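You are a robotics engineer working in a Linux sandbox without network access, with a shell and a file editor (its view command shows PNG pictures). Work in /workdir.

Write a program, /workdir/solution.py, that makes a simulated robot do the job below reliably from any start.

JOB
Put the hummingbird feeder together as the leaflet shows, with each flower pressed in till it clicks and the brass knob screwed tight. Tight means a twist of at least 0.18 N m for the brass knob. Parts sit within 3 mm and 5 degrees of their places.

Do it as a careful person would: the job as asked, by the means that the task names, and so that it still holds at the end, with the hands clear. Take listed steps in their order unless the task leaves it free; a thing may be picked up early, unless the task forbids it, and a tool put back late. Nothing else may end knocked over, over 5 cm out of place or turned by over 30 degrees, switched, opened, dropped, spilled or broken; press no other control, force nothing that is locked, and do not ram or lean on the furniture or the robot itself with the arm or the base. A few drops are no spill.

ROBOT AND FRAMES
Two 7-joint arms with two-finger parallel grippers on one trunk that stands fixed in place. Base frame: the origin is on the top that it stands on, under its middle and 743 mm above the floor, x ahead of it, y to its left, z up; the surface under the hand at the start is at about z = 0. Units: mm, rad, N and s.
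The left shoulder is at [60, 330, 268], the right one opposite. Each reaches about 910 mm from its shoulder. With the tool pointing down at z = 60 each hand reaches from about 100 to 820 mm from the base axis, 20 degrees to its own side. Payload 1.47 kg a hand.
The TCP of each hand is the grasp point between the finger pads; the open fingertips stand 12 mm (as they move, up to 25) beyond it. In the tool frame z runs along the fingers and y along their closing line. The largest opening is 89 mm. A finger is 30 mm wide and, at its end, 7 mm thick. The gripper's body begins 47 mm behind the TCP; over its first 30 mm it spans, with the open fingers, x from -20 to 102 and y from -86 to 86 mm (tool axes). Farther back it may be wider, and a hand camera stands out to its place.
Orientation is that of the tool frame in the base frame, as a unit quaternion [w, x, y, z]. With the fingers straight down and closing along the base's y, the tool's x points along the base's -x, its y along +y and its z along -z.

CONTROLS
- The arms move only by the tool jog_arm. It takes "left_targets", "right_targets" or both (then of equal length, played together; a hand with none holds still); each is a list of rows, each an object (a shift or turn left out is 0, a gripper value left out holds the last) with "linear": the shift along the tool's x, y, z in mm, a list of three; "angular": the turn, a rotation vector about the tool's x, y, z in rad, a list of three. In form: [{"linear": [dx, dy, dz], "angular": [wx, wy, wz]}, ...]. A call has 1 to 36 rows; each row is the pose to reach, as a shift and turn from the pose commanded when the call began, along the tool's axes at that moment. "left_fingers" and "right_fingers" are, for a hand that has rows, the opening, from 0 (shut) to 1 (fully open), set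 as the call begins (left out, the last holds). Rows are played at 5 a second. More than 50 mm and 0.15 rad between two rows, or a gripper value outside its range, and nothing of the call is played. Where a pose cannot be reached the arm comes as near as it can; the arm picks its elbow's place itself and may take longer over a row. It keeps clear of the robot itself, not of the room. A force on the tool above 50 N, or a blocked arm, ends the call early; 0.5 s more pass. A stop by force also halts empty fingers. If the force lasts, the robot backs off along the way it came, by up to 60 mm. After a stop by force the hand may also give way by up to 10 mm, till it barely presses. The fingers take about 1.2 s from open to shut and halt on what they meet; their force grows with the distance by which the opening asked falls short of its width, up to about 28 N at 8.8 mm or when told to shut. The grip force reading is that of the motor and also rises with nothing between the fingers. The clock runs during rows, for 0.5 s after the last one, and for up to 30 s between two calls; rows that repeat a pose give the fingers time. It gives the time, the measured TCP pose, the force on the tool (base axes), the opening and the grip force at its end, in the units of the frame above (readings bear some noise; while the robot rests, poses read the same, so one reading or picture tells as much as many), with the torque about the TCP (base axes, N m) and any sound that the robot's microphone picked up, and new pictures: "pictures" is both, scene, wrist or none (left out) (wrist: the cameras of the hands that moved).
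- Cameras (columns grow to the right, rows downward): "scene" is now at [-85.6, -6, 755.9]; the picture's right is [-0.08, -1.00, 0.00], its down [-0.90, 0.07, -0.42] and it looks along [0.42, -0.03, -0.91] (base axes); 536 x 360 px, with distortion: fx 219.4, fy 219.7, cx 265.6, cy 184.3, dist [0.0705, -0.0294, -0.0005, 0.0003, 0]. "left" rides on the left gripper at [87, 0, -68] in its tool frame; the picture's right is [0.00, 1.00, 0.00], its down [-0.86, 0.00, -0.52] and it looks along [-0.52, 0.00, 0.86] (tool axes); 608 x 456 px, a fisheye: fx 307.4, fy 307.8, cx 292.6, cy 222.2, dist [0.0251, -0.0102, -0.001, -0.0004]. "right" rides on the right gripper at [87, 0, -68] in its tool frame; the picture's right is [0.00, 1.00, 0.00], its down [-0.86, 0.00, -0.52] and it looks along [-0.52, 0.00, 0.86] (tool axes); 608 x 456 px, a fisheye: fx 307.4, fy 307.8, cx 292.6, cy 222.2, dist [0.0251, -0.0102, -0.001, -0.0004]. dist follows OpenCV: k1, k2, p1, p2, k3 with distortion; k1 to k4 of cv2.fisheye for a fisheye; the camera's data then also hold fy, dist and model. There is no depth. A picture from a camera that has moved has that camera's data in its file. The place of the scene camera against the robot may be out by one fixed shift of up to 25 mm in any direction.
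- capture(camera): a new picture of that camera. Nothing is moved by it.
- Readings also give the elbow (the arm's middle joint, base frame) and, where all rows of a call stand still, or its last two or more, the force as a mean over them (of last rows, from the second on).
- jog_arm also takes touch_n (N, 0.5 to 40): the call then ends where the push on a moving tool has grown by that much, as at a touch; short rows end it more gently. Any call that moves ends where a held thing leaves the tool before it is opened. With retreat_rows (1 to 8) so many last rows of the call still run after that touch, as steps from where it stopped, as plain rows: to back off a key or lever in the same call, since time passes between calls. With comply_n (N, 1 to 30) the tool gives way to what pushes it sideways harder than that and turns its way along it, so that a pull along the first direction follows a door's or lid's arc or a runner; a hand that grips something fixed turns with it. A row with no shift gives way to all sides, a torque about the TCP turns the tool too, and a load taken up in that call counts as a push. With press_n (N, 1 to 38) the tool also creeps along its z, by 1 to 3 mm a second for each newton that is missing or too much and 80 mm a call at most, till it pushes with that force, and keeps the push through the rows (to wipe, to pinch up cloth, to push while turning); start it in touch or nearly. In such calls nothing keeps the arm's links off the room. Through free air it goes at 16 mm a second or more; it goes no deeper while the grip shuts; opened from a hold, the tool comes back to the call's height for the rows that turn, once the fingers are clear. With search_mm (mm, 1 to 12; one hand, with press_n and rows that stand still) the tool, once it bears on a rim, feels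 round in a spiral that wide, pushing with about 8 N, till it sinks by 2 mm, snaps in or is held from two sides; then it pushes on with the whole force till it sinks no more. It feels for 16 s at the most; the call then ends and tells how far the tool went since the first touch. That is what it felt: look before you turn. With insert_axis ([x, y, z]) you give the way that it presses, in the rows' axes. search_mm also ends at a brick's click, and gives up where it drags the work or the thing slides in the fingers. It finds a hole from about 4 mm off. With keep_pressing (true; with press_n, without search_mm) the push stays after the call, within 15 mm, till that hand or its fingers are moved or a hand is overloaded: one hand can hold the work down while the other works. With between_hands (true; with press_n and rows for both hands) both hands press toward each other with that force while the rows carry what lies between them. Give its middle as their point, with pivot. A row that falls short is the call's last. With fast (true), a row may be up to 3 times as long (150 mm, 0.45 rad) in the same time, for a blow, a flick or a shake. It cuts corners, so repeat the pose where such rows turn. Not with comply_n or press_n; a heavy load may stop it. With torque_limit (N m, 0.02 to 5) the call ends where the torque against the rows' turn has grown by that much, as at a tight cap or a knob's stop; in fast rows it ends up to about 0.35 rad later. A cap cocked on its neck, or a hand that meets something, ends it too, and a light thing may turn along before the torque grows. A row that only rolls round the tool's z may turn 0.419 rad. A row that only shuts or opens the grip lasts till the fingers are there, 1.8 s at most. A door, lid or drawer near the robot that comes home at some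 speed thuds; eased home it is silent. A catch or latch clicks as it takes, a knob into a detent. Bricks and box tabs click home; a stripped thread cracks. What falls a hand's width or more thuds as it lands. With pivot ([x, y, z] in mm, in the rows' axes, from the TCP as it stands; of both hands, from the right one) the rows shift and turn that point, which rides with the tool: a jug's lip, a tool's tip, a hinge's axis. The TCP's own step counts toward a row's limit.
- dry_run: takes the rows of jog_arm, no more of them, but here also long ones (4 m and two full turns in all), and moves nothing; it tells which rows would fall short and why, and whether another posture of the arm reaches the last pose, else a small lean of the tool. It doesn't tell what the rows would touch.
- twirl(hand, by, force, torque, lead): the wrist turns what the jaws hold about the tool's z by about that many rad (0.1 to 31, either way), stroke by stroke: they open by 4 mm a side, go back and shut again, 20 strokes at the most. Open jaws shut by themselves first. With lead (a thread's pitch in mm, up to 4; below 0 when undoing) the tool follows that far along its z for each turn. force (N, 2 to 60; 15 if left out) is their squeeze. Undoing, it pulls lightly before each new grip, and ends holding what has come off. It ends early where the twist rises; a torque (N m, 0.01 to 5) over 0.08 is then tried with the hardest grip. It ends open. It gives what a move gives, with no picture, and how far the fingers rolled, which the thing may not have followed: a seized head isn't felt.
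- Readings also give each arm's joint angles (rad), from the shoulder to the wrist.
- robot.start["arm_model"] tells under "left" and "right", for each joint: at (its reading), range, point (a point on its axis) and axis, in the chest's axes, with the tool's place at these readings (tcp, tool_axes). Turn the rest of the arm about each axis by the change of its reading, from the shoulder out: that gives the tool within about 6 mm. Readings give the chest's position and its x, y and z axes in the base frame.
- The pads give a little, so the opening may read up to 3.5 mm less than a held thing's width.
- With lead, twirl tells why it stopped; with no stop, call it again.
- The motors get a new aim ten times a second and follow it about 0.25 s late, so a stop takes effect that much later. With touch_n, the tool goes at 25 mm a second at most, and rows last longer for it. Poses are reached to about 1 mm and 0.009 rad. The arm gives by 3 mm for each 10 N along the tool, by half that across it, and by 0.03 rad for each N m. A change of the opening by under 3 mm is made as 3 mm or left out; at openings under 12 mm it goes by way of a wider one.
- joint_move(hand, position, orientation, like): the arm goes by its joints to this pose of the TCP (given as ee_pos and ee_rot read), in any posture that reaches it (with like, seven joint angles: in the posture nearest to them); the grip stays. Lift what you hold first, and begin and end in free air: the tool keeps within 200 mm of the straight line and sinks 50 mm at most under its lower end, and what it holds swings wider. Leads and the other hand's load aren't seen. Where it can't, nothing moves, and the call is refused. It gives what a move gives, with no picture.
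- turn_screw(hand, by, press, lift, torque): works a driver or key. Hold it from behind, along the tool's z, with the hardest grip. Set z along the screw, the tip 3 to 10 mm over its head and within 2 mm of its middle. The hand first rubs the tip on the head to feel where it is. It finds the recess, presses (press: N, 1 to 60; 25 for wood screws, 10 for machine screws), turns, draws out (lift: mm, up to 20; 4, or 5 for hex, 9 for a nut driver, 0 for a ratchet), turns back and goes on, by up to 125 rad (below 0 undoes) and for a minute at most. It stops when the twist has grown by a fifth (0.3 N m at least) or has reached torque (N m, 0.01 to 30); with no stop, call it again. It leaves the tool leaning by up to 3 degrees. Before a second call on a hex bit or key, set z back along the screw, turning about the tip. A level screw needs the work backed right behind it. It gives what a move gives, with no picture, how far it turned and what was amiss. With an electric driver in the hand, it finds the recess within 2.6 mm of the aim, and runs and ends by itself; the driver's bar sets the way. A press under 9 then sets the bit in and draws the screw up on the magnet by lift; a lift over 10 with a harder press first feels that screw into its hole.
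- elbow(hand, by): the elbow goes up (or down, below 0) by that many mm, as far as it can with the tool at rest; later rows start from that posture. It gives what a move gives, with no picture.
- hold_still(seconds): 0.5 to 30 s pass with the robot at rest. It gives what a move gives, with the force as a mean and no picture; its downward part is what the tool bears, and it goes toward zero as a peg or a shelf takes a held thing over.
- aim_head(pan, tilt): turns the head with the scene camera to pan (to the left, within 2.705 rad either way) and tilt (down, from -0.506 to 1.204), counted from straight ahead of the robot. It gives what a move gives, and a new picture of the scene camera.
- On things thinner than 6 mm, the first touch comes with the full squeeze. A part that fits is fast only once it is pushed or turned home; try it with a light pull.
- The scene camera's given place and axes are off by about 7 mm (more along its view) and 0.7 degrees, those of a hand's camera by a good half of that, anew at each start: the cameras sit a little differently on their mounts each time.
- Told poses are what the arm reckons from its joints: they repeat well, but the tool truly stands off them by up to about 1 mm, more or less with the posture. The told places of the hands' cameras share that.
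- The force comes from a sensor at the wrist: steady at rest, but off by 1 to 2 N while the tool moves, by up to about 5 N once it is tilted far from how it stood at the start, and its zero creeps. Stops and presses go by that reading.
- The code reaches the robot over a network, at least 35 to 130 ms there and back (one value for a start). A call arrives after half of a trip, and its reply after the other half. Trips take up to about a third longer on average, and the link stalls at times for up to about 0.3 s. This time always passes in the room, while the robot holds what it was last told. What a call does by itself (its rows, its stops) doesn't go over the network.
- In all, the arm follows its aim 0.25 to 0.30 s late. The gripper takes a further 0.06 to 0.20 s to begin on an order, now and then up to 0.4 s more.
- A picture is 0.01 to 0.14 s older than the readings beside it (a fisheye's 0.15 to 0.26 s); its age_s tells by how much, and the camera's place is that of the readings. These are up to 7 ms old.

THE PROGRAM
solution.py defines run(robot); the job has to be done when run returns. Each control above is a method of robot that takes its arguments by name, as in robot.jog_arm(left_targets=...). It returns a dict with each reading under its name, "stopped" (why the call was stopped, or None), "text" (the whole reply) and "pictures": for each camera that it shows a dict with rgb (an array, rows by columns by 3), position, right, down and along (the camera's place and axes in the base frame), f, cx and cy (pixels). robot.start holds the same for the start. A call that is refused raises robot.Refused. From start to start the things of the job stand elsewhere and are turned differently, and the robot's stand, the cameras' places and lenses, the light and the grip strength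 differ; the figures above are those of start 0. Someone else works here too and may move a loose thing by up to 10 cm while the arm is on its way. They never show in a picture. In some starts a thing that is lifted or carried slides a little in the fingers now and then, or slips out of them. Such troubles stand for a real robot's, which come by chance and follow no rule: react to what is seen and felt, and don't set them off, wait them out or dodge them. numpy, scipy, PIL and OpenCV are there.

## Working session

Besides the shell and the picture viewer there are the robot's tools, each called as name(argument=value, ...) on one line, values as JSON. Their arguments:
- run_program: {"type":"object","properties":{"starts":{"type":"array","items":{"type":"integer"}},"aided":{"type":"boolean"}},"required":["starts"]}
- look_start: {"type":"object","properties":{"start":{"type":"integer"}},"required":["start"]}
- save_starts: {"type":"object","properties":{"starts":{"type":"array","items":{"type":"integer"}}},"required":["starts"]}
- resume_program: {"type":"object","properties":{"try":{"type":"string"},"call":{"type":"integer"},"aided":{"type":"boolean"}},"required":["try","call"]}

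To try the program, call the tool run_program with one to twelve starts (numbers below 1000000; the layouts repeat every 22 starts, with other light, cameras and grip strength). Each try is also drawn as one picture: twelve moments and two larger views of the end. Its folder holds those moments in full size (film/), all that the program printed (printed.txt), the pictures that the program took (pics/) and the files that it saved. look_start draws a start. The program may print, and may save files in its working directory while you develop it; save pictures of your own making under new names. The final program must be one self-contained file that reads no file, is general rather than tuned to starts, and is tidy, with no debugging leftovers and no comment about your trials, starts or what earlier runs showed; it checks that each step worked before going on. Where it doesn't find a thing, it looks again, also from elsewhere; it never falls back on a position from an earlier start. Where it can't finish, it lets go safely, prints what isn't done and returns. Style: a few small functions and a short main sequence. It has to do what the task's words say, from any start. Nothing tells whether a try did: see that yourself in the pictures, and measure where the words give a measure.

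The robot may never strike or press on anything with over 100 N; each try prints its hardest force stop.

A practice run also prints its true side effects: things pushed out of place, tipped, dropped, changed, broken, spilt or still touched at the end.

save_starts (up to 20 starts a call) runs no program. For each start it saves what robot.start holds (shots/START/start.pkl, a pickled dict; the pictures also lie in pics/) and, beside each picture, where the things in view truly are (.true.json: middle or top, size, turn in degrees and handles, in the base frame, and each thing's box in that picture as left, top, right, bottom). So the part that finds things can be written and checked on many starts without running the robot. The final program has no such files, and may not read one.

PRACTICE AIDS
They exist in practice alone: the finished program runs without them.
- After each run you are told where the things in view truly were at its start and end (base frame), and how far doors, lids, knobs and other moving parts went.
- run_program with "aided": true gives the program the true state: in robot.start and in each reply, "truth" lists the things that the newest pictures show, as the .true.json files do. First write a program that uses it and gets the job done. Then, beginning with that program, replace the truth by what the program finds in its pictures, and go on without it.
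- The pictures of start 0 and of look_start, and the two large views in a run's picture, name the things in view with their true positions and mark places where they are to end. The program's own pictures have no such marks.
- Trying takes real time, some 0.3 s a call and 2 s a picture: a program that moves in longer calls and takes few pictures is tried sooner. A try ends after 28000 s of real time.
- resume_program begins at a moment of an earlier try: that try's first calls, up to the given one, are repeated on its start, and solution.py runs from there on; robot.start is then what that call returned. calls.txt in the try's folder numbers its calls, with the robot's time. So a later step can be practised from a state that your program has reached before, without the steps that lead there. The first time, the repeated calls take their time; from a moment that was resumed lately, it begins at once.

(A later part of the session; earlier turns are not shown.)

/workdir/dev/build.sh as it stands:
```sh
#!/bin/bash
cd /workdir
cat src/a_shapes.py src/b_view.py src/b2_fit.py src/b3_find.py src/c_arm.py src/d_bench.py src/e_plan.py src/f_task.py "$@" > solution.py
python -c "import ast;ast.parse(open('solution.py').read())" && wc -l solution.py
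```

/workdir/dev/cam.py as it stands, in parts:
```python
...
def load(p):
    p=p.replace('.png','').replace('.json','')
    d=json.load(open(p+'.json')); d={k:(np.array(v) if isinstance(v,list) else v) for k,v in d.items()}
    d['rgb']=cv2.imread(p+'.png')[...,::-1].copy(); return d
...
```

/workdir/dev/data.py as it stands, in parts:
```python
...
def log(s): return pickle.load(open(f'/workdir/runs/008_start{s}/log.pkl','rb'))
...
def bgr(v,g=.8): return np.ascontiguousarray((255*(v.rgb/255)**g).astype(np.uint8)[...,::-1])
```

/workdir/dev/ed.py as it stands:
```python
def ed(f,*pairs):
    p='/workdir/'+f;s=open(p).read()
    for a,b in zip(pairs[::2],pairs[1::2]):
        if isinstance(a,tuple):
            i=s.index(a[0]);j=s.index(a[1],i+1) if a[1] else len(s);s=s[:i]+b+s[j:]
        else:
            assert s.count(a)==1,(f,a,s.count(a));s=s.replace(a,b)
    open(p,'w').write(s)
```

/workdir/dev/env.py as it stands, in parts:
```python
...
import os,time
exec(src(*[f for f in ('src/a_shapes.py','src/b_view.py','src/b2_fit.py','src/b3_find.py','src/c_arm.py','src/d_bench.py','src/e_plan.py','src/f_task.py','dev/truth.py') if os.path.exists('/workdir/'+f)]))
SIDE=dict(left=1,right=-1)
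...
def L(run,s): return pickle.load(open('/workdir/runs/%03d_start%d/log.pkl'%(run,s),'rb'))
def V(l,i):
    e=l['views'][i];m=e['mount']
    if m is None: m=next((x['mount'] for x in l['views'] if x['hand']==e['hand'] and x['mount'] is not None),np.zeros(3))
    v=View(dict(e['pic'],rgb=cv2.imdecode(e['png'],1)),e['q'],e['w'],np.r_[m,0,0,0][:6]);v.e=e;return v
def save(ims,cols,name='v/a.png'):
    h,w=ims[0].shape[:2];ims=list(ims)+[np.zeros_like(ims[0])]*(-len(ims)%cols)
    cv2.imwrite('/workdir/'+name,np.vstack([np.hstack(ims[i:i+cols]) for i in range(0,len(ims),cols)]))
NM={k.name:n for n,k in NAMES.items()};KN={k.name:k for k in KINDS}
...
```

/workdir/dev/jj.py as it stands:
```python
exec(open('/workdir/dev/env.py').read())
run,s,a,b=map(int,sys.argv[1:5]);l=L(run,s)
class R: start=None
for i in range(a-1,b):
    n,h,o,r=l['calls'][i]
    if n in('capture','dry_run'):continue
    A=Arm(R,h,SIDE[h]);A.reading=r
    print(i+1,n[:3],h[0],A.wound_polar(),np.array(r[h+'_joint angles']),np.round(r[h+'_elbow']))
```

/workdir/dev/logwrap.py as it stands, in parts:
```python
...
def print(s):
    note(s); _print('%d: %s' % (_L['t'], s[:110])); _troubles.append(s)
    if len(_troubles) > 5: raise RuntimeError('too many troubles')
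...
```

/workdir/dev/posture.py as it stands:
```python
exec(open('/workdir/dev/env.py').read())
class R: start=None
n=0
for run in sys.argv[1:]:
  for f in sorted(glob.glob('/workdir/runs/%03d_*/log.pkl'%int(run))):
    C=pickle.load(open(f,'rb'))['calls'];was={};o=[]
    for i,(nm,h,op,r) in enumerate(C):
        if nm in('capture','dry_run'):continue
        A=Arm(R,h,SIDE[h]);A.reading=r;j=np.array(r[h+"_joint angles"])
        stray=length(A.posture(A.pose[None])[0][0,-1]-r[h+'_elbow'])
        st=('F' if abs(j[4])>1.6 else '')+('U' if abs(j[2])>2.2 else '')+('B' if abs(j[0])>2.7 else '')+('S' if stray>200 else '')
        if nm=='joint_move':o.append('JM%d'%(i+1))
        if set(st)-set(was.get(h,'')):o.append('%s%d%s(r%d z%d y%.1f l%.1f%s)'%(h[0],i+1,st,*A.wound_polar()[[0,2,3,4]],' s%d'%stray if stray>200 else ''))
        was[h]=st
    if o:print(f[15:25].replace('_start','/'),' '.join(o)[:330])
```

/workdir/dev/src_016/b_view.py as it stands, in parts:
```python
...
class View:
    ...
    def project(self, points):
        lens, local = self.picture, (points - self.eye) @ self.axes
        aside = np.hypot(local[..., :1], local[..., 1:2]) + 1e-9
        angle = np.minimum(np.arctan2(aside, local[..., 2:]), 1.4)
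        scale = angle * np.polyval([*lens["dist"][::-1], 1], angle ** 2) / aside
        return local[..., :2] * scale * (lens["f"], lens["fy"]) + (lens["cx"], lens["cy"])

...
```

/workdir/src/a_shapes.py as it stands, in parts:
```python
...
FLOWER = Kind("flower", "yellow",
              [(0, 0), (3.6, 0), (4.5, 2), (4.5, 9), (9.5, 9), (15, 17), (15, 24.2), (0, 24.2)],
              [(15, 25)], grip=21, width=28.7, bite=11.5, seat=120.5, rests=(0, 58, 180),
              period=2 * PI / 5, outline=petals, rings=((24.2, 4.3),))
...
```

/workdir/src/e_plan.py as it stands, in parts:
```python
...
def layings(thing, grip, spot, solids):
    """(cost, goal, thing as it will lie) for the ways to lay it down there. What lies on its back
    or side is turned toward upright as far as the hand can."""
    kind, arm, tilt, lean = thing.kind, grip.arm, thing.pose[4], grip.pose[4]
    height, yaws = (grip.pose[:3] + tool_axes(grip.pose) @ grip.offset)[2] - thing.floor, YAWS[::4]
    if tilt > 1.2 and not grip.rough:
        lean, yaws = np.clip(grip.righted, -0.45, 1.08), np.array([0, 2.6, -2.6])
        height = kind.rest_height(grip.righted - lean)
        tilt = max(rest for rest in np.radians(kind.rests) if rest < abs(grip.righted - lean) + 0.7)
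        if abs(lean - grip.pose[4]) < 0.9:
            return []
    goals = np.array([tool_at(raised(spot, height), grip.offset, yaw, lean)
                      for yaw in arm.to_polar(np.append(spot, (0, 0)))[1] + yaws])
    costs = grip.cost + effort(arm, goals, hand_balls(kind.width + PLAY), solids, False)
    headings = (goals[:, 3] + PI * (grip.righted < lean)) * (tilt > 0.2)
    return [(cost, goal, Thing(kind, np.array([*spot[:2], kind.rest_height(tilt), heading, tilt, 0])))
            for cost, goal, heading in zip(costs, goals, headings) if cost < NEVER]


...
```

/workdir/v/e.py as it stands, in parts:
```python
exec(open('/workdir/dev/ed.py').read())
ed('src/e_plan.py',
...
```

run_program(starts=[32,45,48,52,49,30,33,42,40,28,46,29], aided=true)

```text
start 32: the program ran to its end; ended at 722 s after 391 calls; force stops 0; side effects: none; picture: runs/018_start32/film.png
truly, at the start (base frame, mm): feeder foot middle [265.0, -60.0, 84.0], turned -93.0 degrees; ant moat middle [434.0, 146.0, 17.0], turned 21.0 degrees; nectar basin middle [300.0, 125.0, 17.0], turned -89.0 degrees; feeder cover middle [367.0, -317.0, 17.0], turned 82.0 degrees; feeder flower middle [423.0, 310.0, 10.0], turned 142.0 degrees; feeder flower middle [383.0, 425.0, 13.0], turned -54.0 degrees; feeder flower middle [533.0, 223.0, 13.0], turned 8.0 degrees; feeder flower middle [86.0, -56.0, 13.0], turned 55.0 degrees; feeder flower middle [501.0, 340.0, 13.0], turned 54.0 degrees; feeder flower middle [221.0, 409.0, 13.0], turned -16.0 degrees; brass knob middle [465.0, -478.0, 13.0], turned -133.0 degrees; flower holder middle [320.0, 315.0, 9.0], turned -90.0 degrees; leaflet middle [599.0, -56.0, 133.0], turned -93.0 degrees
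truly, at the end (base frame, mm): feeder foot middle [265.0, -60.0, 84.0], turned -93.0 degrees; nectar basin middle [265.0, -60.0, 109.0], turned -167.0 degrees; feeder cover middle [265.0, -60.0, 137.0], turned 76.0 degrees; feeder flower middle [313.0, -46.0, 134.0], turned 40.0 degrees; feeder flower middle [217.0, -73.0, 134.0], turned 151.0 degrees; feeder flower middle [253.0, -108.0, 134.0], turned -96.0 degrees; feeder flower middle [277.0, -11.0, 134.0], turned -3.0 degrees; feeder flower middle [229.0, -25.0, 134.0], turned -146.0 degrees; feeder flower middle [301.0, -94.0, 134.0], turned -146.0 degrees; brass knob middle [265.0, -60.0, 166.0], turned -78.0 degrees; flower holder middle [320.0, 315.0, 9.0], turned -90.0 degrees
722: Done.
real 1723 s

start 45: the program ran to its end; ended at 693 s after 387 calls; force stops 0; side effects: none; picture: runs/018_start45/film.png
truly, at the start (base frame, mm): feeder foot middle [299.0, -346.0, 84.0], turned 136.0 degrees; ant moat middle [433.0, -99.0, 17.0], turned 178.0 degrees; nectar basin middle [298.0, -108.0, 17.0], turned -95.0 degrees; feeder cover middle [328.0, -594.0, 17.0], turned 174.0 degrees; feeder flower middle [133.0, -69.0, 13.0], turned 163.0 degrees; feeder flower middle [115.0, 57.0, 13.0], turned 63.0 degrees; feeder flower middle [506.0, 83.0, 13.0], turned 85.0 degrees; feeder flower middle [120.0, 156.0, 13.0], turned -20.0 degrees; feeder flower middle [183.0, 164.0, 13.0], turned 90.0 degrees; feeder flower middle [421.0, -168.0, 13.0], turned -49.0 degrees; brass knob middle [145.0, -666.0, 13.0], turned 122.0 degrees; flower holder middle [320.0, 65.0, 9.0], turned -90.0 degrees; leaflet middle [610.0, -270.0, 133.0], turned -93.0 degrees
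truly, at the end (base frame, mm): feeder foot middle [299.0, -346.0, 84.0], turned 136.0 degrees; nectar basin middle [299.0, -346.0, 109.0], turned -138.0 degrees; feeder cover middle [299.0, -346.0, 137.0], turned -141.0 degrees; feeder flower middle [260.0, -377.0, 134.0], turned 89.0 degrees; feeder flower middle [292.0, -296.0, 134.0], turned -58.0 degrees; feeder flower middle [338.0, -315.0, 134.0], turned 46.0 degrees; feeder flower middle [253.0, -328.0, 134.0], turned -67.0 degrees; feeder flower middle [307.0, -395.0, 134.0], turned -49.0 degrees
693: Done.
real 1604 s

start 48: the program ran to its end; ended at 940 s after 590 calls; force stops 0; side effects: none; picture: runs/018_start48/film.png
truly, at the start (base frame, mm): feeder foot middle [561.0, -96.0, 84.0], turned -84.0 degrees; ant moat middle [506.0, 91.0, 17.0], turned -24.0 degrees; nectar basin middle [346.0, -32.0, 17.0], turned 171.0 degrees; feeder cover middle [764.0, -15.0, 17.0], turned -7.0 degrees; feeder flower middle [289.0, -201.0, 13.0], turned 25.0 degrees; feeder flower middle [345.0, 289.0, 13.0], turned 129.0 degrees; feeder flower middle [105.0, -143.0, 13.0], turned -71.0 degrees; feeder flower middle [241.0, 178.0, 13.0], turned 128.0 degrees; feeder flower middle [82.0, -91.0, 13.0], turned -92.0 degrees; feeder flower middle [118.0, 168.0, 13.0], turned 28.0 degrees; brass knob middle [789.0, -161.0, 13.0], turned -127.0 degrees; leaflet middle [598.0, 283.0, 133.0], turned -1.0 degrees; flower holder middle [185.0, 20.0, 9.0], turned 0.0 degrees
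truly, at the end (base frame, mm): feeder foot middle [561.0, -96.0, 84.0], turned -84.0 degrees; nectar basin middle [561.0, -97.0, 109.0], turned 147.0 degrees; feeder cover middle [561.0, -96.0, 137.0], turned -22.0 degrees; feeder flower middle [522.0, -127.0, 134.0], turned 17.0 degrees; feeder flower middle [607.0, -115.0, 134.0], turned -27.0 degrees; feeder flower middle [515.0, -77.0, 134.0], turned -133.0 degrees; feeder flower middle [554.0, -47.0, 134.0], turned 146.0 degrees; feeder flower middle [568.0, -146.0, 134.0], turned 139.0 degrees; feeder flower middle [601.0, -66.0, 134.0], turned -5.0 degrees; brass knob middle [561.0, -96.0, 166.0], turned -114.0 degrees; leaflet middle [598.0, 283.0, 133.0], turned -1.0 degrees
98: A step failed: the ant moat slipped out of the fingers.
293: A step failed: the cover slipped out of the fingers.
940: Done.
real 2126 s

start 52: the program ran to its end; ended at 981 s after 558 calls; force stops 0; side effects: none; picture: runs/018_start52/film.png
truly, at the start (base frame, mm): feeder foot middle [301.0, -256.0, 84.0], turned -93.0 degrees; ant moat middle [107.0, -207.0, 17.0], turned -50.0 degrees; nectar basin middle [329.0, -55.0, 17.0], turned -57.0 degrees; feeder cover middle [407.0, -495.0, 17.0], turned 74.0 degrees; feeder flower middle [150.0, 43.0, 13.0], turned -150.0 degrees; feeder flower middle [522.0, 144.0, 13.0], turned 169.0 degrees; feeder flower middle [550.0, 91.0, 13.0], turned 88.0 degrees; feeder flower middle [414.0, 214.0, 13.0], turned 121.0 degrees; feeder flower middle [142.0, -68.0, 13.0], turned -172.0 degrees; feeder flower middle [483.0, 68.0, 13.0], turned -125.0 degrees; brass knob middle [251.0, -401.0, 13.0], turned 48.0 degrees; flower holder middle [320.0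, 115.0, 9.0], turned -90.0 degrees; leaflet middle [641.0, -186.0, 133.0], turned -90.0 degrees
truly, at the end (base frame, mm): feeder foot middle [377.0, -231.0, 84.0], turned -92.0 degrees; ant moat middle [377.0, -231.0, 75.0], turned 176.0 degrees; nectar basin middle [377.0, -232.0, 109.0], turned -87.0 degrees; feeder cover middle [376.0, -231.0, 137.0], turned 120.0 degrees; feeder flower middle [351.0, -188.0, 134.0], turned -139.0 degrees; feeder flower middle [351.0, -275.0, 134.0], turned 148.0 degrees; feeder flower middle [401.0, -275.0, 134.0], turned 112.0 degrees; feeder flower middle [401.0, -188.0, 134.0], turned 103.0 degrees; feeder flower middle [426.0, -232.0, 134.0], turned 131.0 degrees; feeder flower middle [326.0, -231.0, 134.0], turned -145.0 degrees; brass knob middle [377.0, -231.0, 166.0], turned 60.0 degrees; flower holder middle [320.0, 115.0, 9.0], turned -90.0 degrees
152: A step failed: the feeder is not as it was.
283: A step failed: the ant moat slipped out of the fingers.
981: Done.
real 2042 s

start 49: the program ran to its end; ended at 981 s after 559 calls; force stops 0; side effects: none; picture: runs/018_start49/film.png
truly, at the start (base frame, mm): feeder foot middle [540.0, -53.0, 84.0], turned 81.0 degrees; ant moat middle [527.0, 104.0, 17.0], turned 127.0 degrees; nectar basin middle [348.0, 8.0, 17.0], turned -5.0 degrees; feeder cover middle [774.0, -157.0, 17.0], turned -175.0 degrees; feeder flower middle [208.0, 157.0, 13.0], turned 116.0 degrees; feeder flower middle [215.0, -142.0, 13.0], turned 157.0 degrees; feeder flower middle [322.0, -128.0, 13.0], turned -44.0 degrees; feeder flower middle [84.0, -153.0, 13.0], turned -16.0 degrees; feeder flower middle [422.0, -163.0, 13.0], turned 97.0 degrees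; feeder flower middle [452.0, 122.0, 13.0], turned -45.0 degrees; brass knob middle [662.0, 32.0, 13.0], turned -177.0 degrees; leaflet middle [612.0, 312.0, 133.0], turned -4.0 degrees; flower holder middle [185.0, 20.0, 9.0], turned 0.0 degrees
truly, at the end (base frame, mm): feeder foot middle [540.0, -53.0, 84.0], turned 81.0 degrees; ant moat middle [540.0, -53.0, 75.0], turned 85.0 degrees; nectar basin middle [540.0, -53.0, 109.0], turned 6.0 degrees; feeder cover middle [540.0, -53.0, 137.0], turned -162.0 degrees; feeder flower middle [529.0, -102.0, 134.0], turned 88.0 degrees; feeder flower middle [502.0, -20.0, 134.0], turned -143.0 degrees; feeder flower middle [550.0, -4.0, 134.0], turned -17.0 degrees; feeder flower middle [587.0, -38.0, 134.0], turned -66.0 degrees; feeder flower middle [492.0, -69.0, 134.0], turned 138.0 degrees; feeder flower middle [577.0, -87.0, 134.0], turned -116.0 degrees; brass knob middle [540.0, -53.0, 166.0], turned -160.0 degrees; leaflet middle [612.0, 312.0, 133.0], turned -4.0 degrees
99: A step failed: the ant moat slipped out of the fingers.
257: A step failed: the basin slipped out of the fingers.
981: Done.
real 2223 s

start 30: the program ran to its end; ended at 883 s after 552 calls; force stops 0; side effects: none; picture: runs/018_start30/film.png
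truly, at the start (base frame, mm): feeder foot middle [301.0, -256.0, 84.0], turned -93.0 degrees; ant moat middle [107.0, -207.0, 17.0], turned -50.0 degrees; nectar basin middle [329.0, -55.0, 17.0], turned -57.0 degrees; feeder cover middle [407.0, -496.0, 17.0], turned 74.0 degrees; feeder flower middle [150.0, 43.0, 13.0], turned -150.0 degrees; feeder flower middle [522.0, 144.0, 13.0], turned 169.0 degrees; feeder flower middle [550.0, 91.0, 13.0], turned 88.0 degrees; feeder flower middle [414.0, 214.0, 13.0], turned 121.0 degrees; feeder flower middle [142.0, -68.0, 13.0], turned -172.0 degrees; feeder flower middle [483.0, 68.0, 13.0], turned -125.0 degrees; brass knob middle [251.0, -401.0, 13.0], turned 48.0 degrees; leaflet middle [641.0, -187.0, 133.0], turned -90.0 degrees; flower holder middle [320.0, 115.0, 9.0], turned -90.0 degrees
truly, at the end (base frame, mm): feeder foot middle [219.0, -213.0, 84.0], turned -92.0 degrees; nectar basin middle [219.0, -213.0, 109.0], turned -97.0 degrees; feeder cover middle [219.0, -213.0, 137.0], turned 144.0 degrees; feeder flower middle [259.0, -242.0, 134.0], turned 127.0 degrees; feeder flower middle [178.0, -184.0, 134.0], turned -175.0 degrees; feeder flower middle [264.0, -192.0, 134.0], turned 71.0 degrees; feeder flower middle [214.0, -263.0, 134.0], turned 116.0 degrees; feeder flower middle [224.0, -163.0, 134.0], turned -129.0 degrees; feeder flower middle [173.0, -234.0, 134.0], turned -125.0 degrees; brass knob middle [219.0, -213.0, 166.0], turned 82.0 degrees; flower holder middle [320.0, 115.0, 9.0], turned -90.0 degrees
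130: A step failed: the feeder is not as it was.
883: Done.
real 1947 s

start 33: the program ran to its end; ended at 1096 s after 659 calls; force stops 0; side effects: none; picture: runs/018_start33/film.png
truly, at the start (base frame, mm): feeder foot middle [257.0, -308.0, 84.0], turned 82.0 degrees; ant moat middle [465.0, -164.0, 17.0], turned -70.0 degrees; nectar basin middle [186.0, -117.0, 17.0], turned 75.0 degrees; feeder cover middle [341.0, -526.0, 17.0], turned 177.0 degrees; feeder flower middle [517.0, 166.0, 13.0], turned -93.0 degrees; feeder flower middle [179.0, 93.0, 13.0], turned 20.0 degrees; feeder flower middle [310.0, 223.0, 13.0], turned 141.0 degrees; feeder flower middle [478.0, -365.0, 13.0], turned -49.0 degrees; feeder flower middle [190.0, 29.0, 13.0], turned 39.0 degrees; feeder flower middle [456.0, 21.0, 13.0], turned -175.0 degrees; brass knob middle [198.0, -508.0, 13.0], turned 119.0 degrees; leaflet middle [641.0, -339.0, 133.0], turned -91.0 degrees; flower holder middle [323.0, 74.0, 9.0], turned -88.0 degrees
truly, at the end (base frame, mm): feeder foot middle [257.0, -308.0, 84.0], turned 82.0 degrees; nectar basin middle [257.0, -309.0, 109.0], turned 10.0 degrees; feeder cover middle [257.0, -308.0, 137.0], turned -133.0 degrees; feeder flower middle [208.0, -298.0, 134.0], turned -34.0 degrees; feeder flower middle [242.0, -261.0, 134.0], turned 42.0 degrees
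150: A step failed: the fingers missed the basin.
826: A step failed: the brass knob slipped out of the fingers.
1095: Done.
real 2277 s

start 42: the program ran to its end; ended at 924 s after 655 calls; force stops 0; side effects: none; picture: runs/018_start42/film.png
truly, at the start (base frame, mm): feeder foot middle [567.0, -26.0, 84.0], turned -74.0 degrees; ant moat middle [392.0, 118.0, 17.0], turned 133.0 degrees; nectar basin middle [369.0, -73.0, 17.0], turned -86.0 degrees; feeder cover middle [822.0, 60.0, 17.0], turned -27.0 degrees; feeder flower middle [132.0, 179.0, 13.0], turned -78.0 degrees; feeder flower middle [315.0, -179.0, 13.0], turned 2.0 degrees; feeder flower middle [64.0, -149.0, 13.0], turned -112.0 degrees; feeder flower middle [296.0, 148.0, 13.0], turned 26.0 degrees; feeder flower middle [315.0, 43.0, 13.0], turned -113.0 degrees; feeder flower middle [225.0, 171.0, 13.0], turned -25.0 degrees; brass knob middle [596.0, 138.0, 13.0], turned 140.0 degrees; leaflet middle [485.0, 366.0, 133.0], turned 12.0 degrees; flower holder middle [185.0, 20.0, 9.0], turned 0.0 degrees
truly, at the end (base frame, mm): feeder foot middle [567.0, -26.0, 84.0], turned -74.0 degrees; nectar basin middle [568.0, -26.0, 109.0], turned -85.0 degrees; feeder cover middle [567.0, -26.0, 137.0], turned -46.0 degrees; feeder flower middle [532.0, 10.0, 134.0], turned -30.0 degrees; feeder flower middle [581.0, 22.0, 134.0], turned -21.0 degrees; feeder flower middle [554.0, -74.0, 134.0], turned -141.0 degrees; feeder flower middle [602.0, -61.0, 134.0], turned -58.0 degrees; feeder flower middle [519.0, -38.0, 134.0], turned -140.0 degrees; feeder flower middle [353.0, -15.0, 14.0], turned -169.0 degrees; brass knob middle [596.0, 138.0, 13.0],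 turned 140.0 degrees; leaflet middle [485.0, 366.0, 133.0], turned 12.0 degrees
552: A step failed: the flower is not where it was.
622: A step failed: no flower was found.
687: A step failed: no flower was found.
764: A step failed: no flower was found.
866: A step failed: the flower is not where it was.
924: A step failed: no flower was found.
tempt(next_step, bench, robot)
    ~~~~~~~^^^^^^^^^^^^^^^^^^^^^^^^^
  File "solution.py", line 1391, in attempt
    print(f"A step failed: {trouble}.")
    ~~~~~^^^^^^^^^^^^^^^^^^^^^^^^^^^^^^
  File "solution.py", line 1413, in print
    if len(_troubles) > 5: raise RuntimeError('too many troubles')
                           ^^^^^^^^^^^^^^^^^^^^^^^^^^^^^^^^^^^^^^^
RuntimeError: too many troubles

real 1791 s

start 40: the program ran to its end; ended at 655 s after 378 calls; force stops 0; side effects: none; picture: runs/018_start40/film.png
truly, at the start (base frame, mm): feeder foot middle [410.0, -137.0, 84.0], turned 18.0 degrees; ant moat middle [411.0, -361.0, 17.0], turned 112.0 degrees; nectar basin middle [165.0, -120.0, 17.0], turned -142.0 degrees; feeder cover middle [232.0, -393.0, 17.0], turned -84.0 degrees; feeder flower middle [220.0, 18.0, 13.0], turned 113.0 degrees; feeder flower middle [420.0, 13.0, 13.0], turned 107.0 degrees; feeder flower middle [335.0, 63.0, 13.0], turned 30.0 degrees; feeder flower middle [112.0, 215.0, 13.0], turned -115.0 degrees; feeder flower middle [564.0, 272.0, 13.0], turned -173.0 degrees; feeder flower middle [359.0, 5.0, 13.0], turned -171.0 degrees; brass knob middle [369.0, -433.0, 13.0], turned -157.0 degrees; flower holder middle [320.0, 215.0, 9.0], turned -90.0 degrees; leaflet middle [636.0, -111.0, 133.0], turned -93.0 degrees
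truly, at the end (base frame, mm): feeder foot middle [410.0, -137.0, 84.0], turned 18.0 degrees; nectar basin middle [410.0, -137.0, 109.0], turned 179.0 degrees; feeder cover middle [410.0, -137.0, 137.0], turned -42.0 degrees; feeder flower middle [400.0, -186.0, 134.0], turned 148.0 degrees; feeder flower middle [457.0, -121.0, 134.0], turned 100.0 degrees; feeder flower middle [373.0, -103.0, 134.0], turned 86.0 degrees; feeder flower middle [447.0, -170.0, 134.0], turned 128.0 degrees; feeder flower middle [420.0, -88.0, 134.0], turned 130.0 degrees; feeder flower middle [362.0, -152.0, 134.0], turned 157.0 degrees; brass knob middle [410.0, -137.0, 166.0], turned -132.0 degrees; flower holder middle [320.0, 215.0, 9.0], turned -90.0 degrees
655: Done.
real 1598 s

start 28: the program ran to its end; ended at 789 s after 467 calls; force stops 0; side effects: none; picture: runs/018_start28/film.png
truly, at the start (base frame, mm): feeder foot middle [307.0, -234.0, 84.0], turned -87.0 degrees; ant moat middle [442.0, -156.0, 17.0], turned 27.0 degrees; nectar basin middle [290.0, -50.0, 17.0], turned -90.0 degrees; feeder cover middle [239.0, -463.0, 17.0], turned -100.0 degrees; feeder flower middle [456.0, -76.0, 13.0], turned -123.0 degrees; feeder flower middle [97.0, 141.0, 13.0], turned -90.0 degrees; feeder flower middle [153.0, -55.0, 13.0], turned -34.0 degrees; feeder flower middle [481.0, 27.0, 13.0], turned 69.0 degrees; feeder flower middle [407.0, 24.0, 13.0], turned 29.0 degrees; feeder flower middle [455.0, 134.0, 13.0], turned -34.0 degrees; brass knob middle [267.0, -652.0, 13.0], turned 18.0 degrees; flower holder middle [320.0, 115.0, 9.0], turned -90.0 degrees; leaflet middle [617.0, -269.0, 133.0], turned -89.0 degrees
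truly, at the end (base frame, mm): feeder foot middle [307.0, -234.0, 84.0], turned -87.0 degrees; nectar basin middle [307.0, -234.0, 109.0], turned -117.0 degrees; feeder cover middle [307.0, -233.0, 137.0], turned -39.0 degrees; feeder flower middle [354.0, -215.0, 134.0], turned -135.0 degrees; feeder flower middle [261.0, -251.0, 134.0], turned -28.0 degrees; feeder flower middle [268.0, -202.0, 134.0], turned -17.0 degrees; feeder flower middle [315.0, -184.0, 134.0], turned 88.0 degrees; feeder flower middle [300.0, -283.0, 134.0], turned 18.0 degrees; feeder flower middle [346.0, -265.0, 134.0], turned -88.0 degrees; brass knob middle [307.0, -234.0, 166.0], turned 76.0 degrees; flower holder middle [320.0, 115.0, 9.0], turned -90.0 degrees
527: A step failed: the fingers missed the brass knob.
789: Done.
real 1730 s

start 46: the program ran to its end; ended at 757 s after 451 calls; force stops 0; side effects: none; picture: runs/018_start46/film.png
truly, at the start (base frame, mm): feeder foot middle [237.0, -232.0, 84.0], turned -84.0 degrees; ant moat middle [449.0, -157.0, 17.0], turned -167.0 degrees; nectar basin middle [302.0, -47.0, 17.0], turned -85.0 degrees; feeder cover middle [274.0, -485.0, 17.0], turned 89.0 degrees; feeder flower middle [457.0, -74.0, 13.0], turned -109.0 degrees; feeder flower middle [459.0, 4.0, 13.0], turned 44.0 degrees; feeder flower middle [333.0, 209.0, 10.0], turned -1.0 degrees; feeder flower middle [130.0, 114.0, 13.0], turned -29.0 degrees; feeder flower middle [407.0, -262.0, 13.0], turned 131.0 degrees; feeder flower middle [125.0, -20.0, 13.0], turned 127.0 degrees; brass knob middle [243.0, -664.0, 13.0], turned -13.0 degrees; leaflet middle [641.0, -244.0, 133.0], turned -92.0 degrees; flower holder middle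 [312.0, 137.0, 9.0], turned -94.0 degrees
truly, at the end (base frame, mm): feeder foot middle [237.0, -231.0, 84.0], turned -84.0 degrees; ant moat middle [237.0, -231.0, 75.0], turned 145.0 degrees; nectar basin middle [237.0, -231.0, 109.0], turned -132.0 degrees; feeder cover middle [237.0, -231.0, 137.0], turned 145.0 degrees; feeder flower middle [191.0, -252.0, 134.0], turned -119.0 degrees; feeder flower middle [282.0, -210.0, 134.0], turned -1.0 degrees; feeder flower middle [232.0, -281.0, 134.0], turned 56.0 degrees; feeder flower middle [196.0, -202.0, 134.0], turned -112.0 degrees; feeder flower middle [241.0, -181.0, 134.0], turned 113.0 degrees; feeder flower middle [278.0, -260.0, 134.0], turned 82.0 degrees; brass knob middle [237.0, -231.0, 166.0], turned 53.0 degrees; flower holder middle [312.0, 137.0, 9.0], turned -94.0 degrees
756: Done.
real 1701 s

start 29: the program ran to its end; ended at 665 s after 372 calls; force stops 0; side effects: none; picture: runs/018_start29/film.png
truly, at the start (base frame, mm): feeder foot middle [350.0, -251.0, 84.0], turned 83.0 degrees; ant moat middle [522.0, 127.0, 17.0], turned 111.0 degrees; nectar basin middle [132.0, -110.0, 17.0], turned -89.0 degrees; feeder cover middle [241.0, -458.0, 17.0], turned -89.0 degrees; feeder flower middle [301.0, -24.0, 13.0], turned -172.0 degrees; feeder flower middle [390.0, -111.0, 13.0], turned 144.0 degrees; feeder flower middle [497.0, -30.0, 13.0], turned 105.0 degrees; feeder flower middle [388.0, -17.0, 13.0], turned 87.0 degrees; feeder flower middle [181.0, 76.0, 13.0], turned -168.0 degrees; feeder flower middle [446.0, 104.0, 13.0], turned -62.0 degrees; brass knob middle [292.0, -652.0, 13.0], turned -24.0 degrees; flower holder middle [320.0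, 115.0, 9.0], turned -90.0 degrees; leaflet middle [628.0, -286.0, 133.0], turned -87.0 degrees
truly, at the end (base frame, mm): feeder foot middle [350.0, -251.0, 84.0], turned 83.0 degrees; ant moat middle [351.0, -251.0, 75.0], turned 83.0 degrees; feeder cover middle [351.0, -251.0, 137.0], turned -41.0 degrees; feeder flower middle [304.0, -267.0, 134.0], turned 104.0 degrees
665: Done.
real 1541 s
```

```bash
cd /workdir; cp -r src dev/src_018; dev/build.sh; export OMP_NUM_THREADS=1; W=190 dev/tr 18 42 "not where" 1 32 2; grep -c REFUSED runs/018_*/dev.txt | tr '\n' ' '; python dev/posture.py 18 | sed 's/JM[0-9]* *//g' | cut -c1-250
```

```text
1402 solution.py
== 42
#351 TOOK flower off [3.65 0. 25.17]
#352 l jm [251.6 133.6 95.8] err 0.6 dq [0.02 0. 0. -0. 0.11 -0. -0.06] w 28.8 
#353 l jm [274.3 97.3 95.8] err 0.5 dq [-0.03 0. 0.04 -0. 0.05 0. -0.03] w 28.8 
#354 l jm [291.1 67. 95.6] err 0.7 dq [-0.08 0. 0.06 -0. -0.09 0. 0.05] w 28.8 
#355 l jm [313.8 20.5 90.2] err 0.4 dq [0.09 0. -0.1 -0. -0.1 -0. 0.06] w 28.8 
#356 l jm [337.2 -7.7 75.3] err 0.5 dq [0.13 0.01 -0.16 -0. -0.17 -0.01 0.04] w 28.8 
#357 l jm [348.4 -22.7 67.6] err 0.5 dq [0.12 0.01 -0.17 -0.01 -0.2 -0.01 -0.01] w 28.8 
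#358 l jm [354.9 -29.3 63.9] err 0.7 dq [0.11 0. -0.18 -0.01 -0.22 -0.03 -0.06] w 28.8 
#360 l 8 touch_n=3 [354.5 -29.1 34.4] w 28.8 
#361 l 10 touch_n=3 [354.5 -29.4 25.] w 28.8 STOP9 touch 
#362 l 1 fingers=0.44 [354.4 -29.4 24.9] w 38.4 
#363 l 4 [354.2 -29.1 92.] F [0.3 -1. 0.2] w 38.4 
#364 l jm [354.3 -29.4 130.2] err 0.3 dq [0.14 0.01 -0.2 -0.01 -0.22 -0.03 -0.06] w 38.4 
#365 l jm [354.7 -28.6 206.8] err 0.7 dq [0.15 0.01 -0.2 -0. -0.18 -0.02 -0.05] w 38.4 
#366 l jm [354. -28.9 322.1] err 0.5 dq [0.06 0. -0.07 0. -0.13 -0. -0.01] w 38.4 
#367 l jm [354.2 -29.3 359.8] err 0.3 dq [0.07 0. -0.07 0. -0.08 -0. -0.01] w 38.4 
#368 l jm [429.6 210.1 359.7] err 0.5 dq [-0.15 0. 0.12 0. -0.21 -0.01 -0.01] w 38.4 
#369 l jm [397.9 352.5 360.] err 0.9 dq [-0.09 0. 0.05 0. -0.15 -0.01 -0.02] w 38.4 
#370 l jm [341.8 433. 360.1] err 0.2 dq [0.01 -0. -0.01 0. -0.01 -0. 0.] w 38.4 
#371 l jm [342.1 433.1 305.3] err 0.5 dq [0.02 0. -0.01 -0. -0.01 -0. 0.01] w 38.4 
#374 PLAN flower [350. -5. 14.84 1.74 1.01 0.] right [441.77 0.86 29.21 0.88 -0.25] off [-6. 0. 16.36] -> [633.08 0.52 157.48 0. 0.76] 
#375 r jm [424.9 -82.2 157.8] err 1.6 dq [-0.04 0. 0.04 0. -0.04 -0. 0.02] w 88.3 
#376 r jm [350.4 -5.8 109.6] err 0.9 dq [-0.16 0. 0.16 0. -0.02 -0. 0.02] w 88.3 
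#379 r 1 fingers=0.46 [350.1 -5.4 110.4] w 40.3 
#380 r jm [347.2 13.2 100.6] err 0.4 dq [-0.02 0. 0.02 -0. -0.1 0. 0.06] w 40.3 
#381 r jm [345.1 21.4 97.] err 0.5 dq [0.17 0.01 -0.19 -0. -0.16 0. 0.08] w 40.3 
#383 fit flower [348.95 7.15 21. -0.29 0. -0.02] 0.16 v [35, 36] TRUE [353.0, -15.0, 14.0] tilt 90 yaw -169.0
#383 fit flower [351.21 -5.73 14.84 1.59 1.01 0.13] 0.25 v [35, 36] TRUE [353.0, -15.0, 14.0] tilt 90 yaw -169.0
#383 fit flower [349.2 7.67 21. 0.13 0. 0.61] 0.14 v [36, 35] TRUE [353.0, -15.0, 14.0] tilt 90 yaw -169.0
#383 fit flower [351.02 -4.75 14.84 1.7 1.01 -0.01] 0.27 v [36, 35] TRUE [353.0, -15.0, 14.0] tilt 90 yaw -169.0
#383 fit flower [129.93 -324.55 21. 0.25 0. 0.62] 0.05 v [36, 35] TRUE [353.0, -15.0, 14.0] tilt 90 yaw -169.0
#383 fit flower [118.07 -318.08 14.84 2.84 1.01 0.91] 0.23 v [36, 35] TRUE [353.0, -15.0, 14.0] tilt 90 yaw -169.0
#383 A step failed: the flower is not where it was.
#384 r 1 fingers=0.57 [344.8 21.4 96.9] w 50.5 
#385 r 4 [344.9 21.6 163.9] w 50.5 
runs/018_start28/dev.txt:0 runs/018_start29/dev.txt:0 runs/018_start30/dev.txt:0 runs/018_start32/dev.txt:0 runs/018_start33/dev.txt:0 runs/018_start40/dev.txt:0 runs/018_start42/dev.txt:0 runs/018_start45/dev.txt:0 runs/018_start46/dev.txt:0 runs/018_start48/dev.txt:0 runs/018_start49/dev.txt:0 runs/018_start52/dev.txt:0 18/28 
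18/29 
18/30 r63S(r134 z50 y-0.0 l-0.2 s312) 
18/32 
18/33 
18/40 
18/42 r2S(r373 z305 y3.1 l-0.0 s243) 
18/45 
18/46 J
18/48 
18/49 
18/52 r65S(r133 z51 y-0.0 l-0.3 s315) J
```

```bash
cd /workdir; export OMP_NUM_THREADS=1; cat dev/t_rest.py; python - <<'E'
exec(open('dev/env.py').read())
l=L(18,42);ims=[]
for i in (35,36):
    v=V(l,i);c=v.project(np.array([353,-15,14.]));x,y=map(int,c);ims.append(cv2.resize(bgr(v)[y-60:y+60,x-60:x+60],(360,360),interpolation=cv2.INTER_CUBIC))
save(ims,2)
import collections
C=collections.Counter()
for f in glob.glob('runs/01[2-8]_*/log.pkl'):
    l=pickle.load(open(f,'rb'));S=set()
    for e in l['views']:
        for t in e['truth'] or []:
            if t['centre'][2]<45 and t.get('tilt') and t['name'] in NM.values(): S.add((t['name'],round(t['tilt']/4)*4,tuple(np.round(np.array(t['centre'][:2])/40))))
    C.update(s[:2] for s in S)
print(sorted(C.items()))
E
```

```text
import sys;runs=list(map(int,sys.argv[1:]));__name__='m'
exec(open('/workdir/dev/t_brass.py').read())
out=[]
for run in runs:
    for n,(d,ids,vs,t,p,k,sc) in enumerate(cases(run)):
        K=NAMES[t['name']]
        if K is FLOWER and t['tilt']<10 and p[4]<.2 and n%5: continue
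        place=np.array([*(np.round(np.array(t['centre'][:2])/4)*4),11.])
        G=ways_to_lie(K,place)
        S=[fit([g for g in G if abs(g.pose[4]-np.radians(r))<.01],vs,(8,8,0,.25,0,.3))[1] for r in K.rests]
        out.append((K.name,t['tilt'],d,ids,np.array(S),length(vs[0].eye-place)))
pickle.dump(out,open('/tmp/rest%d.pkl'%runs[0],'wb'))
[(('feeder flower', 56), 45), (('feeder flower', 88), 1), (('feeder flower', 180), 23)]
```

View /workdir/v/a.png

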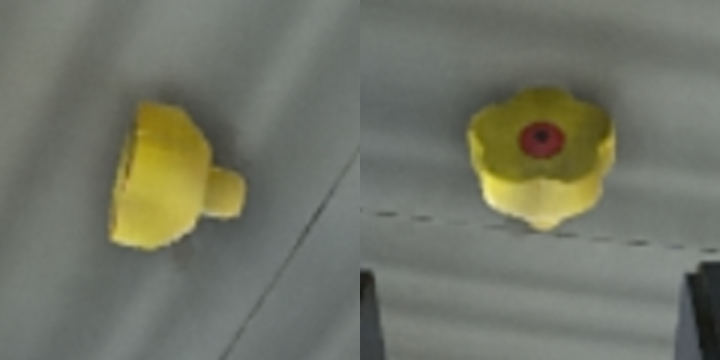

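```bash
cd /workdir; export OMP_NUM_THREADS=1; python - <<'E'
exec(open('dev/ed.py').read())
ed('src/a_shapes.py',"rests=(0, 58, 180)","rests=(0, 58, 90, 180)")
ed('src/e_plan.py',"np.radians(kind.rests) if","np.radians(kind.rests[:2]) if")
E
cat dev/t_brass.py | head -30; (timeout 560 python dev/t_rest.py 18 15 &) ; timeout 560 python dev/t_rest.py 16 13; sleep 15; python - <<'E'
import pickle,numpy as np
np.set_printoptions(precision=2,suppress=True)
O=pickle.load(open('/tmp/rest18.pkl','rb'))+pickle.load(open('/tmp/rest16.pkl','rb'))
R=np.array([0,58,90,180]);n=0
for k,t,d,ids,S,dist in O:
    if k!='flower':continue
    n+=1;i=np.argmax(S+[.16,0,0,0]);j=np.argmin(abs(R-t))
    if i!=j and 2 in(i,j) or j==2:print(t,d[-11:],ids,S,int(dist))
print(n)
E
```

```text
exec(open('/workdir/dev/env.py').read())
def cases(run):
    for d in sorted(glob.glob('/workdir/runs/%03d_start*'%run)):
        if not os.path.exists(d+'/log.pkl'):continue
        l=pickle.load(open(d+'/log.pkl','rb'));C={}
        f=d+'/dev.txt' if os.path.exists(d+'/dev.txt') else d+'/printed.txt'
        for x in open(f):
            m=re.search(r'fit (flower|brass knob) \[([^\]]*)\] (\S+) v \[([^\]]*)\]',x)
            if not m:continue
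            p=np.array(m[2].split(),float);ids=[int(i) for i in m[4].split(',')]
            if p[2]>40:continue
            T=[t for i in ids for t in (l['views'][i]['truth'] or []) if t['name'] in('feeder flower','brass knob') and t['centre'][2]<40 and apart(t['centre'],p)<16]
            if not T:continue
            for i in ids:
                if i not in C:C[i]=V(l,i)
            yield d[-11:],ids,[C[i] for i in ids],T[0],p,m[1],float(m[3])
if __name__=='__main__':
    out=[]
    for run in map(int,sys.argv[1:]):
        for d,ids,vs,t,p,k,sc in cases(run):
            place=np.array([*(np.round(np.array(t['centre'][:2])/4)*4),11.])
            disc = place + np.array([3,6,9,12])[:, None, None] * level(turns(12))
            out.append(dict(d=d,ids=ids,t=t,p=p,k=k,sc=sc,tint=np.array([v.sample(v.tint,disc) for v in vs]),free=np.array([v.sample(v.free,disc) for v in vs]),rgb=np.array([v.sample(v.rgb,disc) for v in vs]),dist=np.array([length(v.eye-place) for v in vs])))
    pickle.dump(out,open('/tmp/brass%s.pkl'%sys.argv[1],'wb'));print(len(out))Traceback (most recent call last):
  File "<stdin>", line 3, in <module>
FileNotFoundError: [Errno 2] No such file or directory: '/tmp/rest18.pkl'
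```

```bash
cd /workdir; export OMP_NUM_THREADS=1; python - <<'E'
exec(open('dev/ed.py').read())
ed('dev/t_rest.py',"        if K is FLOWER and t['tilt']<10 and p[4]<.2 and n%5: continue\n","        key=(d,tuple(sorted(ids)),tuple(t['centre']))\n        if key in SEEN or t['tilt']<10 and n%37: continue\n        SEEN.add(key)\n","out=[]\n","out=[];SEEN=set()\n")
E
nohup python dev/t_rest.py 18 15 >/tmp/r1.txt 2>&1 &
nohup python dev/t_rest.py 16 13 >/tmp/r2.txt 2>&1 &
grep -n "twi" runs/018_start45/dev.txt | cut -c1-330 | sed -n '1,2p;11,20p'; for s in 28 29 30 32 33 40 46 48 49 52; do grep -c " twi " runs/018_start$s/dev.txt; grep " twi " runs/018_start$s/dev.txt | tail -1 | cut -c70-330; done; grep -h " jm " runs/018_*/dev.txt | grep -v "w [0-9.]* *$" | cut -c1-250 | head
```

```text
368: 534.4 #353    . r twi 0 by=1.5 force=25 torque=0.25 lead=1.25 [ 299.  -344.6  189.5] F [-0.5 -0.4 -0.3] w 44.5 fingers rolled: 1.501 | strokes: 2
370: 545.1 #355    . r twi 0 by=3.0 force=25 torque=0.25 lead=1.25 [ 298.8 -346.6  188.9] F [-0.4 -0.5 -0.4] w 44.7 fingers rolled: 3.002 | strokes: 2
388: 645.2 #373    . r twi 0 by=3.0 force=25 torque=0.25 lead=1.25 [ 298.8 -344.8  184.4] F [-0.4 -0.4 -0.3] w 44.5 fingers rolled: 3.002 | strokes: 2
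390: 656.4 #375    . r twi 0 by=3.0 force=25 torque=0.25 lead=1.25 [ 299.  -346.2  184.1] F [-0.3 -0.4 -0.1] w 44.7 fingers rolled: 3.002 | strokes: 2
392: 667.6 #377    . r twi 0 by=3.0 force=25 torque=0.25 lead=1.25 [ 299.  -345.5  183.3] F [-0.4 -0.4  0. ] w 45.2 fingers rolled: 3.002 | strokes: 2
394: 684.6 #379    . r twi 0 by=3.0 force=25 torque=0.25 lead=1.25 [ 299.1 -346.   183.2] F [-0.3 -0.5 -0.3] w 45.5 fingers rolled: 0.524 | strokes: 2 | stopped: the twist at the wrist rose to the torque asked for
14
  -234.   185.1] F [-0.1  0.4  0. ] w 45.6 fingers rolled: 0.75 | strokes: 2 | stopped: the twist at the wrist rose to the torque asked for
14
.3 -252.4  180.7] F [-0.2 -0.2 -0.5] w 44.5 fingers rolled: 0.349 | strokes: 2 | stopped: the twist at the wrist rose to the torque asked for
14
7 -213.2  183.7] F [-0.5  0.  -0.4] w 45.5 fingers rolled: 0.803 | strokes: 2 | stopped: the twist at the wrist rose to the torque asked for
14
 -59.5 178.6] F [-0.1 -0.3  0.4] w 45.2 fingers rolled: 1.047 | strokes: 2 | stopped: the twist at the wrist rose to the torque asked for
14
.2 -308.4  182.7] F [-0.4  0.   0.3] w 45.6 fingers rolled: 0.82 | strokes: 2 | stopped: the twist at the wrist rose to the torque asked for
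14
.5 -137.   183.5] F [ 0.2 -0.5 -0.4] w 45.5 fingers rolled: 1.065 | strokes: 2 | stopped: the twist at the wrist rose to the torque asked for
14
.4 -229.6  184.4] F [-0.4 -0.2  0.1] w 45.5 fingers rolled: 0.524 | strokes: 2 | stopped: the twist at the wrist rose to the torque asked for
14
 -96.8 183.3] F [ 0.5  0.  -0.2] w 44.8 fingers rolled: 0.349 | strokes: 2 | stopped: the twist at the wrist rose to the torque asked for
14
 -51.1 185.2] F [-0.2  0.  -0.7] w 45.6 fingers rolled: 0.716 | strokes: 2 | stopped: the twist at the wrist rose to the torque asked for
14
.3 -231.6  185. ] F [-0.1  1.1 -0.1] w 44.8 fingers rolled: 0.646 | strokes: 2 | stopped: the twist at the wrist rose to the torque asked for
```

```bash
cd /workdir; export OMP_NUM_THREADS=1; python dev/jj.py 18 45 351 360; python dev/jj.py 18 45 377 384; tail -22 runs/018_start45/dev.txt | cut -c1-200
```

```text
351 jog r [240.54  -0.07 196.6    0.01   0.01] [-0.18 -0.84  0.11  2.8   0.09  1.18 -0.09] [-120. -291.  502.]
352 jog r [237.94  -0.07 189.7    0.     0.02] [-0.18 -0.86  0.11  2.83  0.09  1.15 -0.08] [-124. -290.  499.]
353 twi r [239.45  -0.06 189.5   -1.51   0.01] [-0.51 -0.92  0.41  2.82  0.34  1.21  1.19] [-107. -212.  484.]
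354 jog r [239.29  -0.06 189.5    1.5   -0.  ] [ 0.21 -0.87 -0.25  2.83 -0.21  1.17 -1.31] [-125. -382.  495.]
355 twi r [239.38  -0.07 188.9   -1.49   0.  ] [-0.46 -0.9   0.35  2.82  0.3   1.19  1.22] [-111. -226.  489.]
356 jog r [239.58  -0.07 189.3    1.5    0.  ] [ 0.27 -0.89 -0.31  2.83 -0.26  1.18 -1.26] [-125. -397.  491.]
357 twi r [239.21  -0.07 188.7   -1.51   0.  ] [-0.44 -0.9   0.34  2.83  0.29  1.18  1.24] [-113. -229.  488.]
358 jog r [238.83  -0.07 188.7    1.5   -0.  ] [ 0.28 -0.9  -0.32  2.83 -0.27  1.18 -1.25] [-125. -401.  490.]
359 twi r [239.26  -0.07 188.4   -1.51  -0.  ] [-0.43 -0.9   0.33  2.83  0.28  1.18  1.25] [-113. -232.  490.]
360 jog r [239.36  -0.07 188.4    1.5   -0.  ] [ 0.29 -0.89 -0.32  2.83 -0.28  1.18 -1.24] [-124. -402.  491.]
377 twi r [239.5   -0.06 183.3   -1.5    0.  ] [-0.4  -0.89  0.32  2.84  0.27  1.16  1.26] [-113. -239.  492.]
378 jog r [239.92  -0.07 183.6    1.5    0.  ] [ 0.3  -0.9  -0.34  2.84 -0.29  1.16 -1.23] [-124. -406.  489.]
379 twi r [239.63  -0.07 183.2    1.18   0.  ] [ 0.22 -0.86 -0.27  2.84 -0.23  1.15 -0.97] [-122. -386.  497.]
380 jog r [239.73  -0.07 183.2    1.18   0.  ] [ 0.23 -0.85 -0.28  2.83 -0.22  1.16 -0.98] [-120. -386.  499.]
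381 jog r [239.54  -0.07 209.6    1.18   0.  ] [ 0.23 -0.88 -0.26  2.77 -0.2   1.24 -0.98] [-125. -387.  494.]
382 jog r [239.14  -0.07 232.4    1.18   0.  ] [ 0.24 -0.89 -0.24  2.71 -0.19  1.31 -0.98] [-127. -388.  492.]
384 joi r [313.53  -0.74 270.7    0.56   0.16] [-0.75 -0.69 -0.05  2.54  0.07  1.15 -0.63] [ -48. -233.  528.]
 612.0 #367    . r twi 0 by=3.0 force=25 torque=0.25 lead=1.25 [ 298.9 -346.5  185.7] F [-0.5 -0.4 -0.2] w 44.5 fingers rolled: 3.002 | strokes: 2
 614.2 #368    . r jog 8  [ 298.7 -346.1  186.5] F [-0.6 -0.4 -0.2] w 44.5 
 623.1 #369    . r twi 0 by=3.0 force=25 torque=0.25 lead=1.25 [ 299.1 -345.7  185.8] F [-0.4 -0.4 -0.1] w 44.7 fingers rolled: 3.002 | strokes: 2
 625.3 #370    . r jog 8  [ 299.3 -345.8  186.1] F [-0.4 -0.2 -0.1] w 44.7 
 634.1 #371    . r twi 0 by=2.99 force=25 torque=0.25 lead=1.25 [ 298.9 -346.4  184.8] F [-0.3 -0.4 -0.3] w 45.2 fingers rolled: 3.002 | strokes: 2
 636.4 #372    . r jog 8  [ 298.7 -346.9  185.3] F [-0.2 -0.5 -0.2] w 45.2 
 645.2 #373    . r twi 0 by=3.0 force=25 torque=0.25 lead=1.25 [ 298.8 -344.8  184.4] F [-0.4 -0.4 -0.3] w 44.5 fingers rolled: 3.002 | strokes: 2
 647.5 #374    . r jog 8  [ 298.5 -345.8  184.9] F [-0.2 -0.4 -0.3] w 44.5 
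 656.4 #375    . r twi 0 by=3.0 force=25 torque=0.25 lead=1.25 [ 299.  -346.2  184.1] F [-0.3 -0.4 -0.1] w 44.7 fingers rolled: 3.002 | strokes: 2
 658.7 #376    . r jog 8  [ 299.  -346.   184.5] F [-0.1 -0.4  0.1] w 44.7 
 667.6 #377    . r twi 0 by=3.0 force=25 torque=0.25 lead=1.25 [ 299.  -345.5  183.3] F [-0.4 -0.4  0. ] w 45.2 fingers rolled: 3.002 | strokes: 2
 669.8 #378    . r jog 8  [ 299.4 -345.8  183.6] F [-0.4 -0.4 -0.1] w 45.2 
 684.6 #379    . r twi 0 by=3.0 force=25 torque=0.25 lead=1.25 [ 299.1 -346.   183.2] F [-0.3 -0.5 -0.3] w 45.5 fingers rolled: 0.524 | strokes: 2 | stopped: the twist at the wrist rose to the torque 
 685.9 #380    . r jog 1 fingers=0.62 [ 299.2 -346.   183.2] F [-0.5 -0.5 -0.1] w 55.6 
 686.9 #381    . r jog 2  [ 299.  -346.1  209.6] F [-0.4 -0.2 -0.2] w 55.6 
 688.4 #382    . r jog 4 fingers=1.0 [ 298.6 -346.   232.4] F [-0.5 -0.3 -0.3] w 88.4 
 688.4 #383   fit cover [ 299.59 -346.35  144.      0.1     0.      0.27] 0.52 v [39] TRUE [299.0, -346.0, 137.0] tilt 0 yaw -141.0
 688.4 #383   fit brass knob [ 299.4  -346.04  164.23    0.      0.      0.  ] 0.47 v [39] TRUE [299.0, -346.0, 166.0] tilt 0 yaw 168.0
 688.4 #383 INSTALLED flower
 690.9 #384    . r jm [ 290.9 -542.1  270.7] err 0.4 dq [ 0.07  0.   -0.05 -0.    0.07 -0.    0.  ] w 88.4 
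 692.4 #385    . r jm [ 142.9 -700.9  305.3] err 0.5 dq [ 0.01  0.   -0.01 -0.   -0.    0.    0.  ] w 88.4 
 693.4 #386 Done.
```

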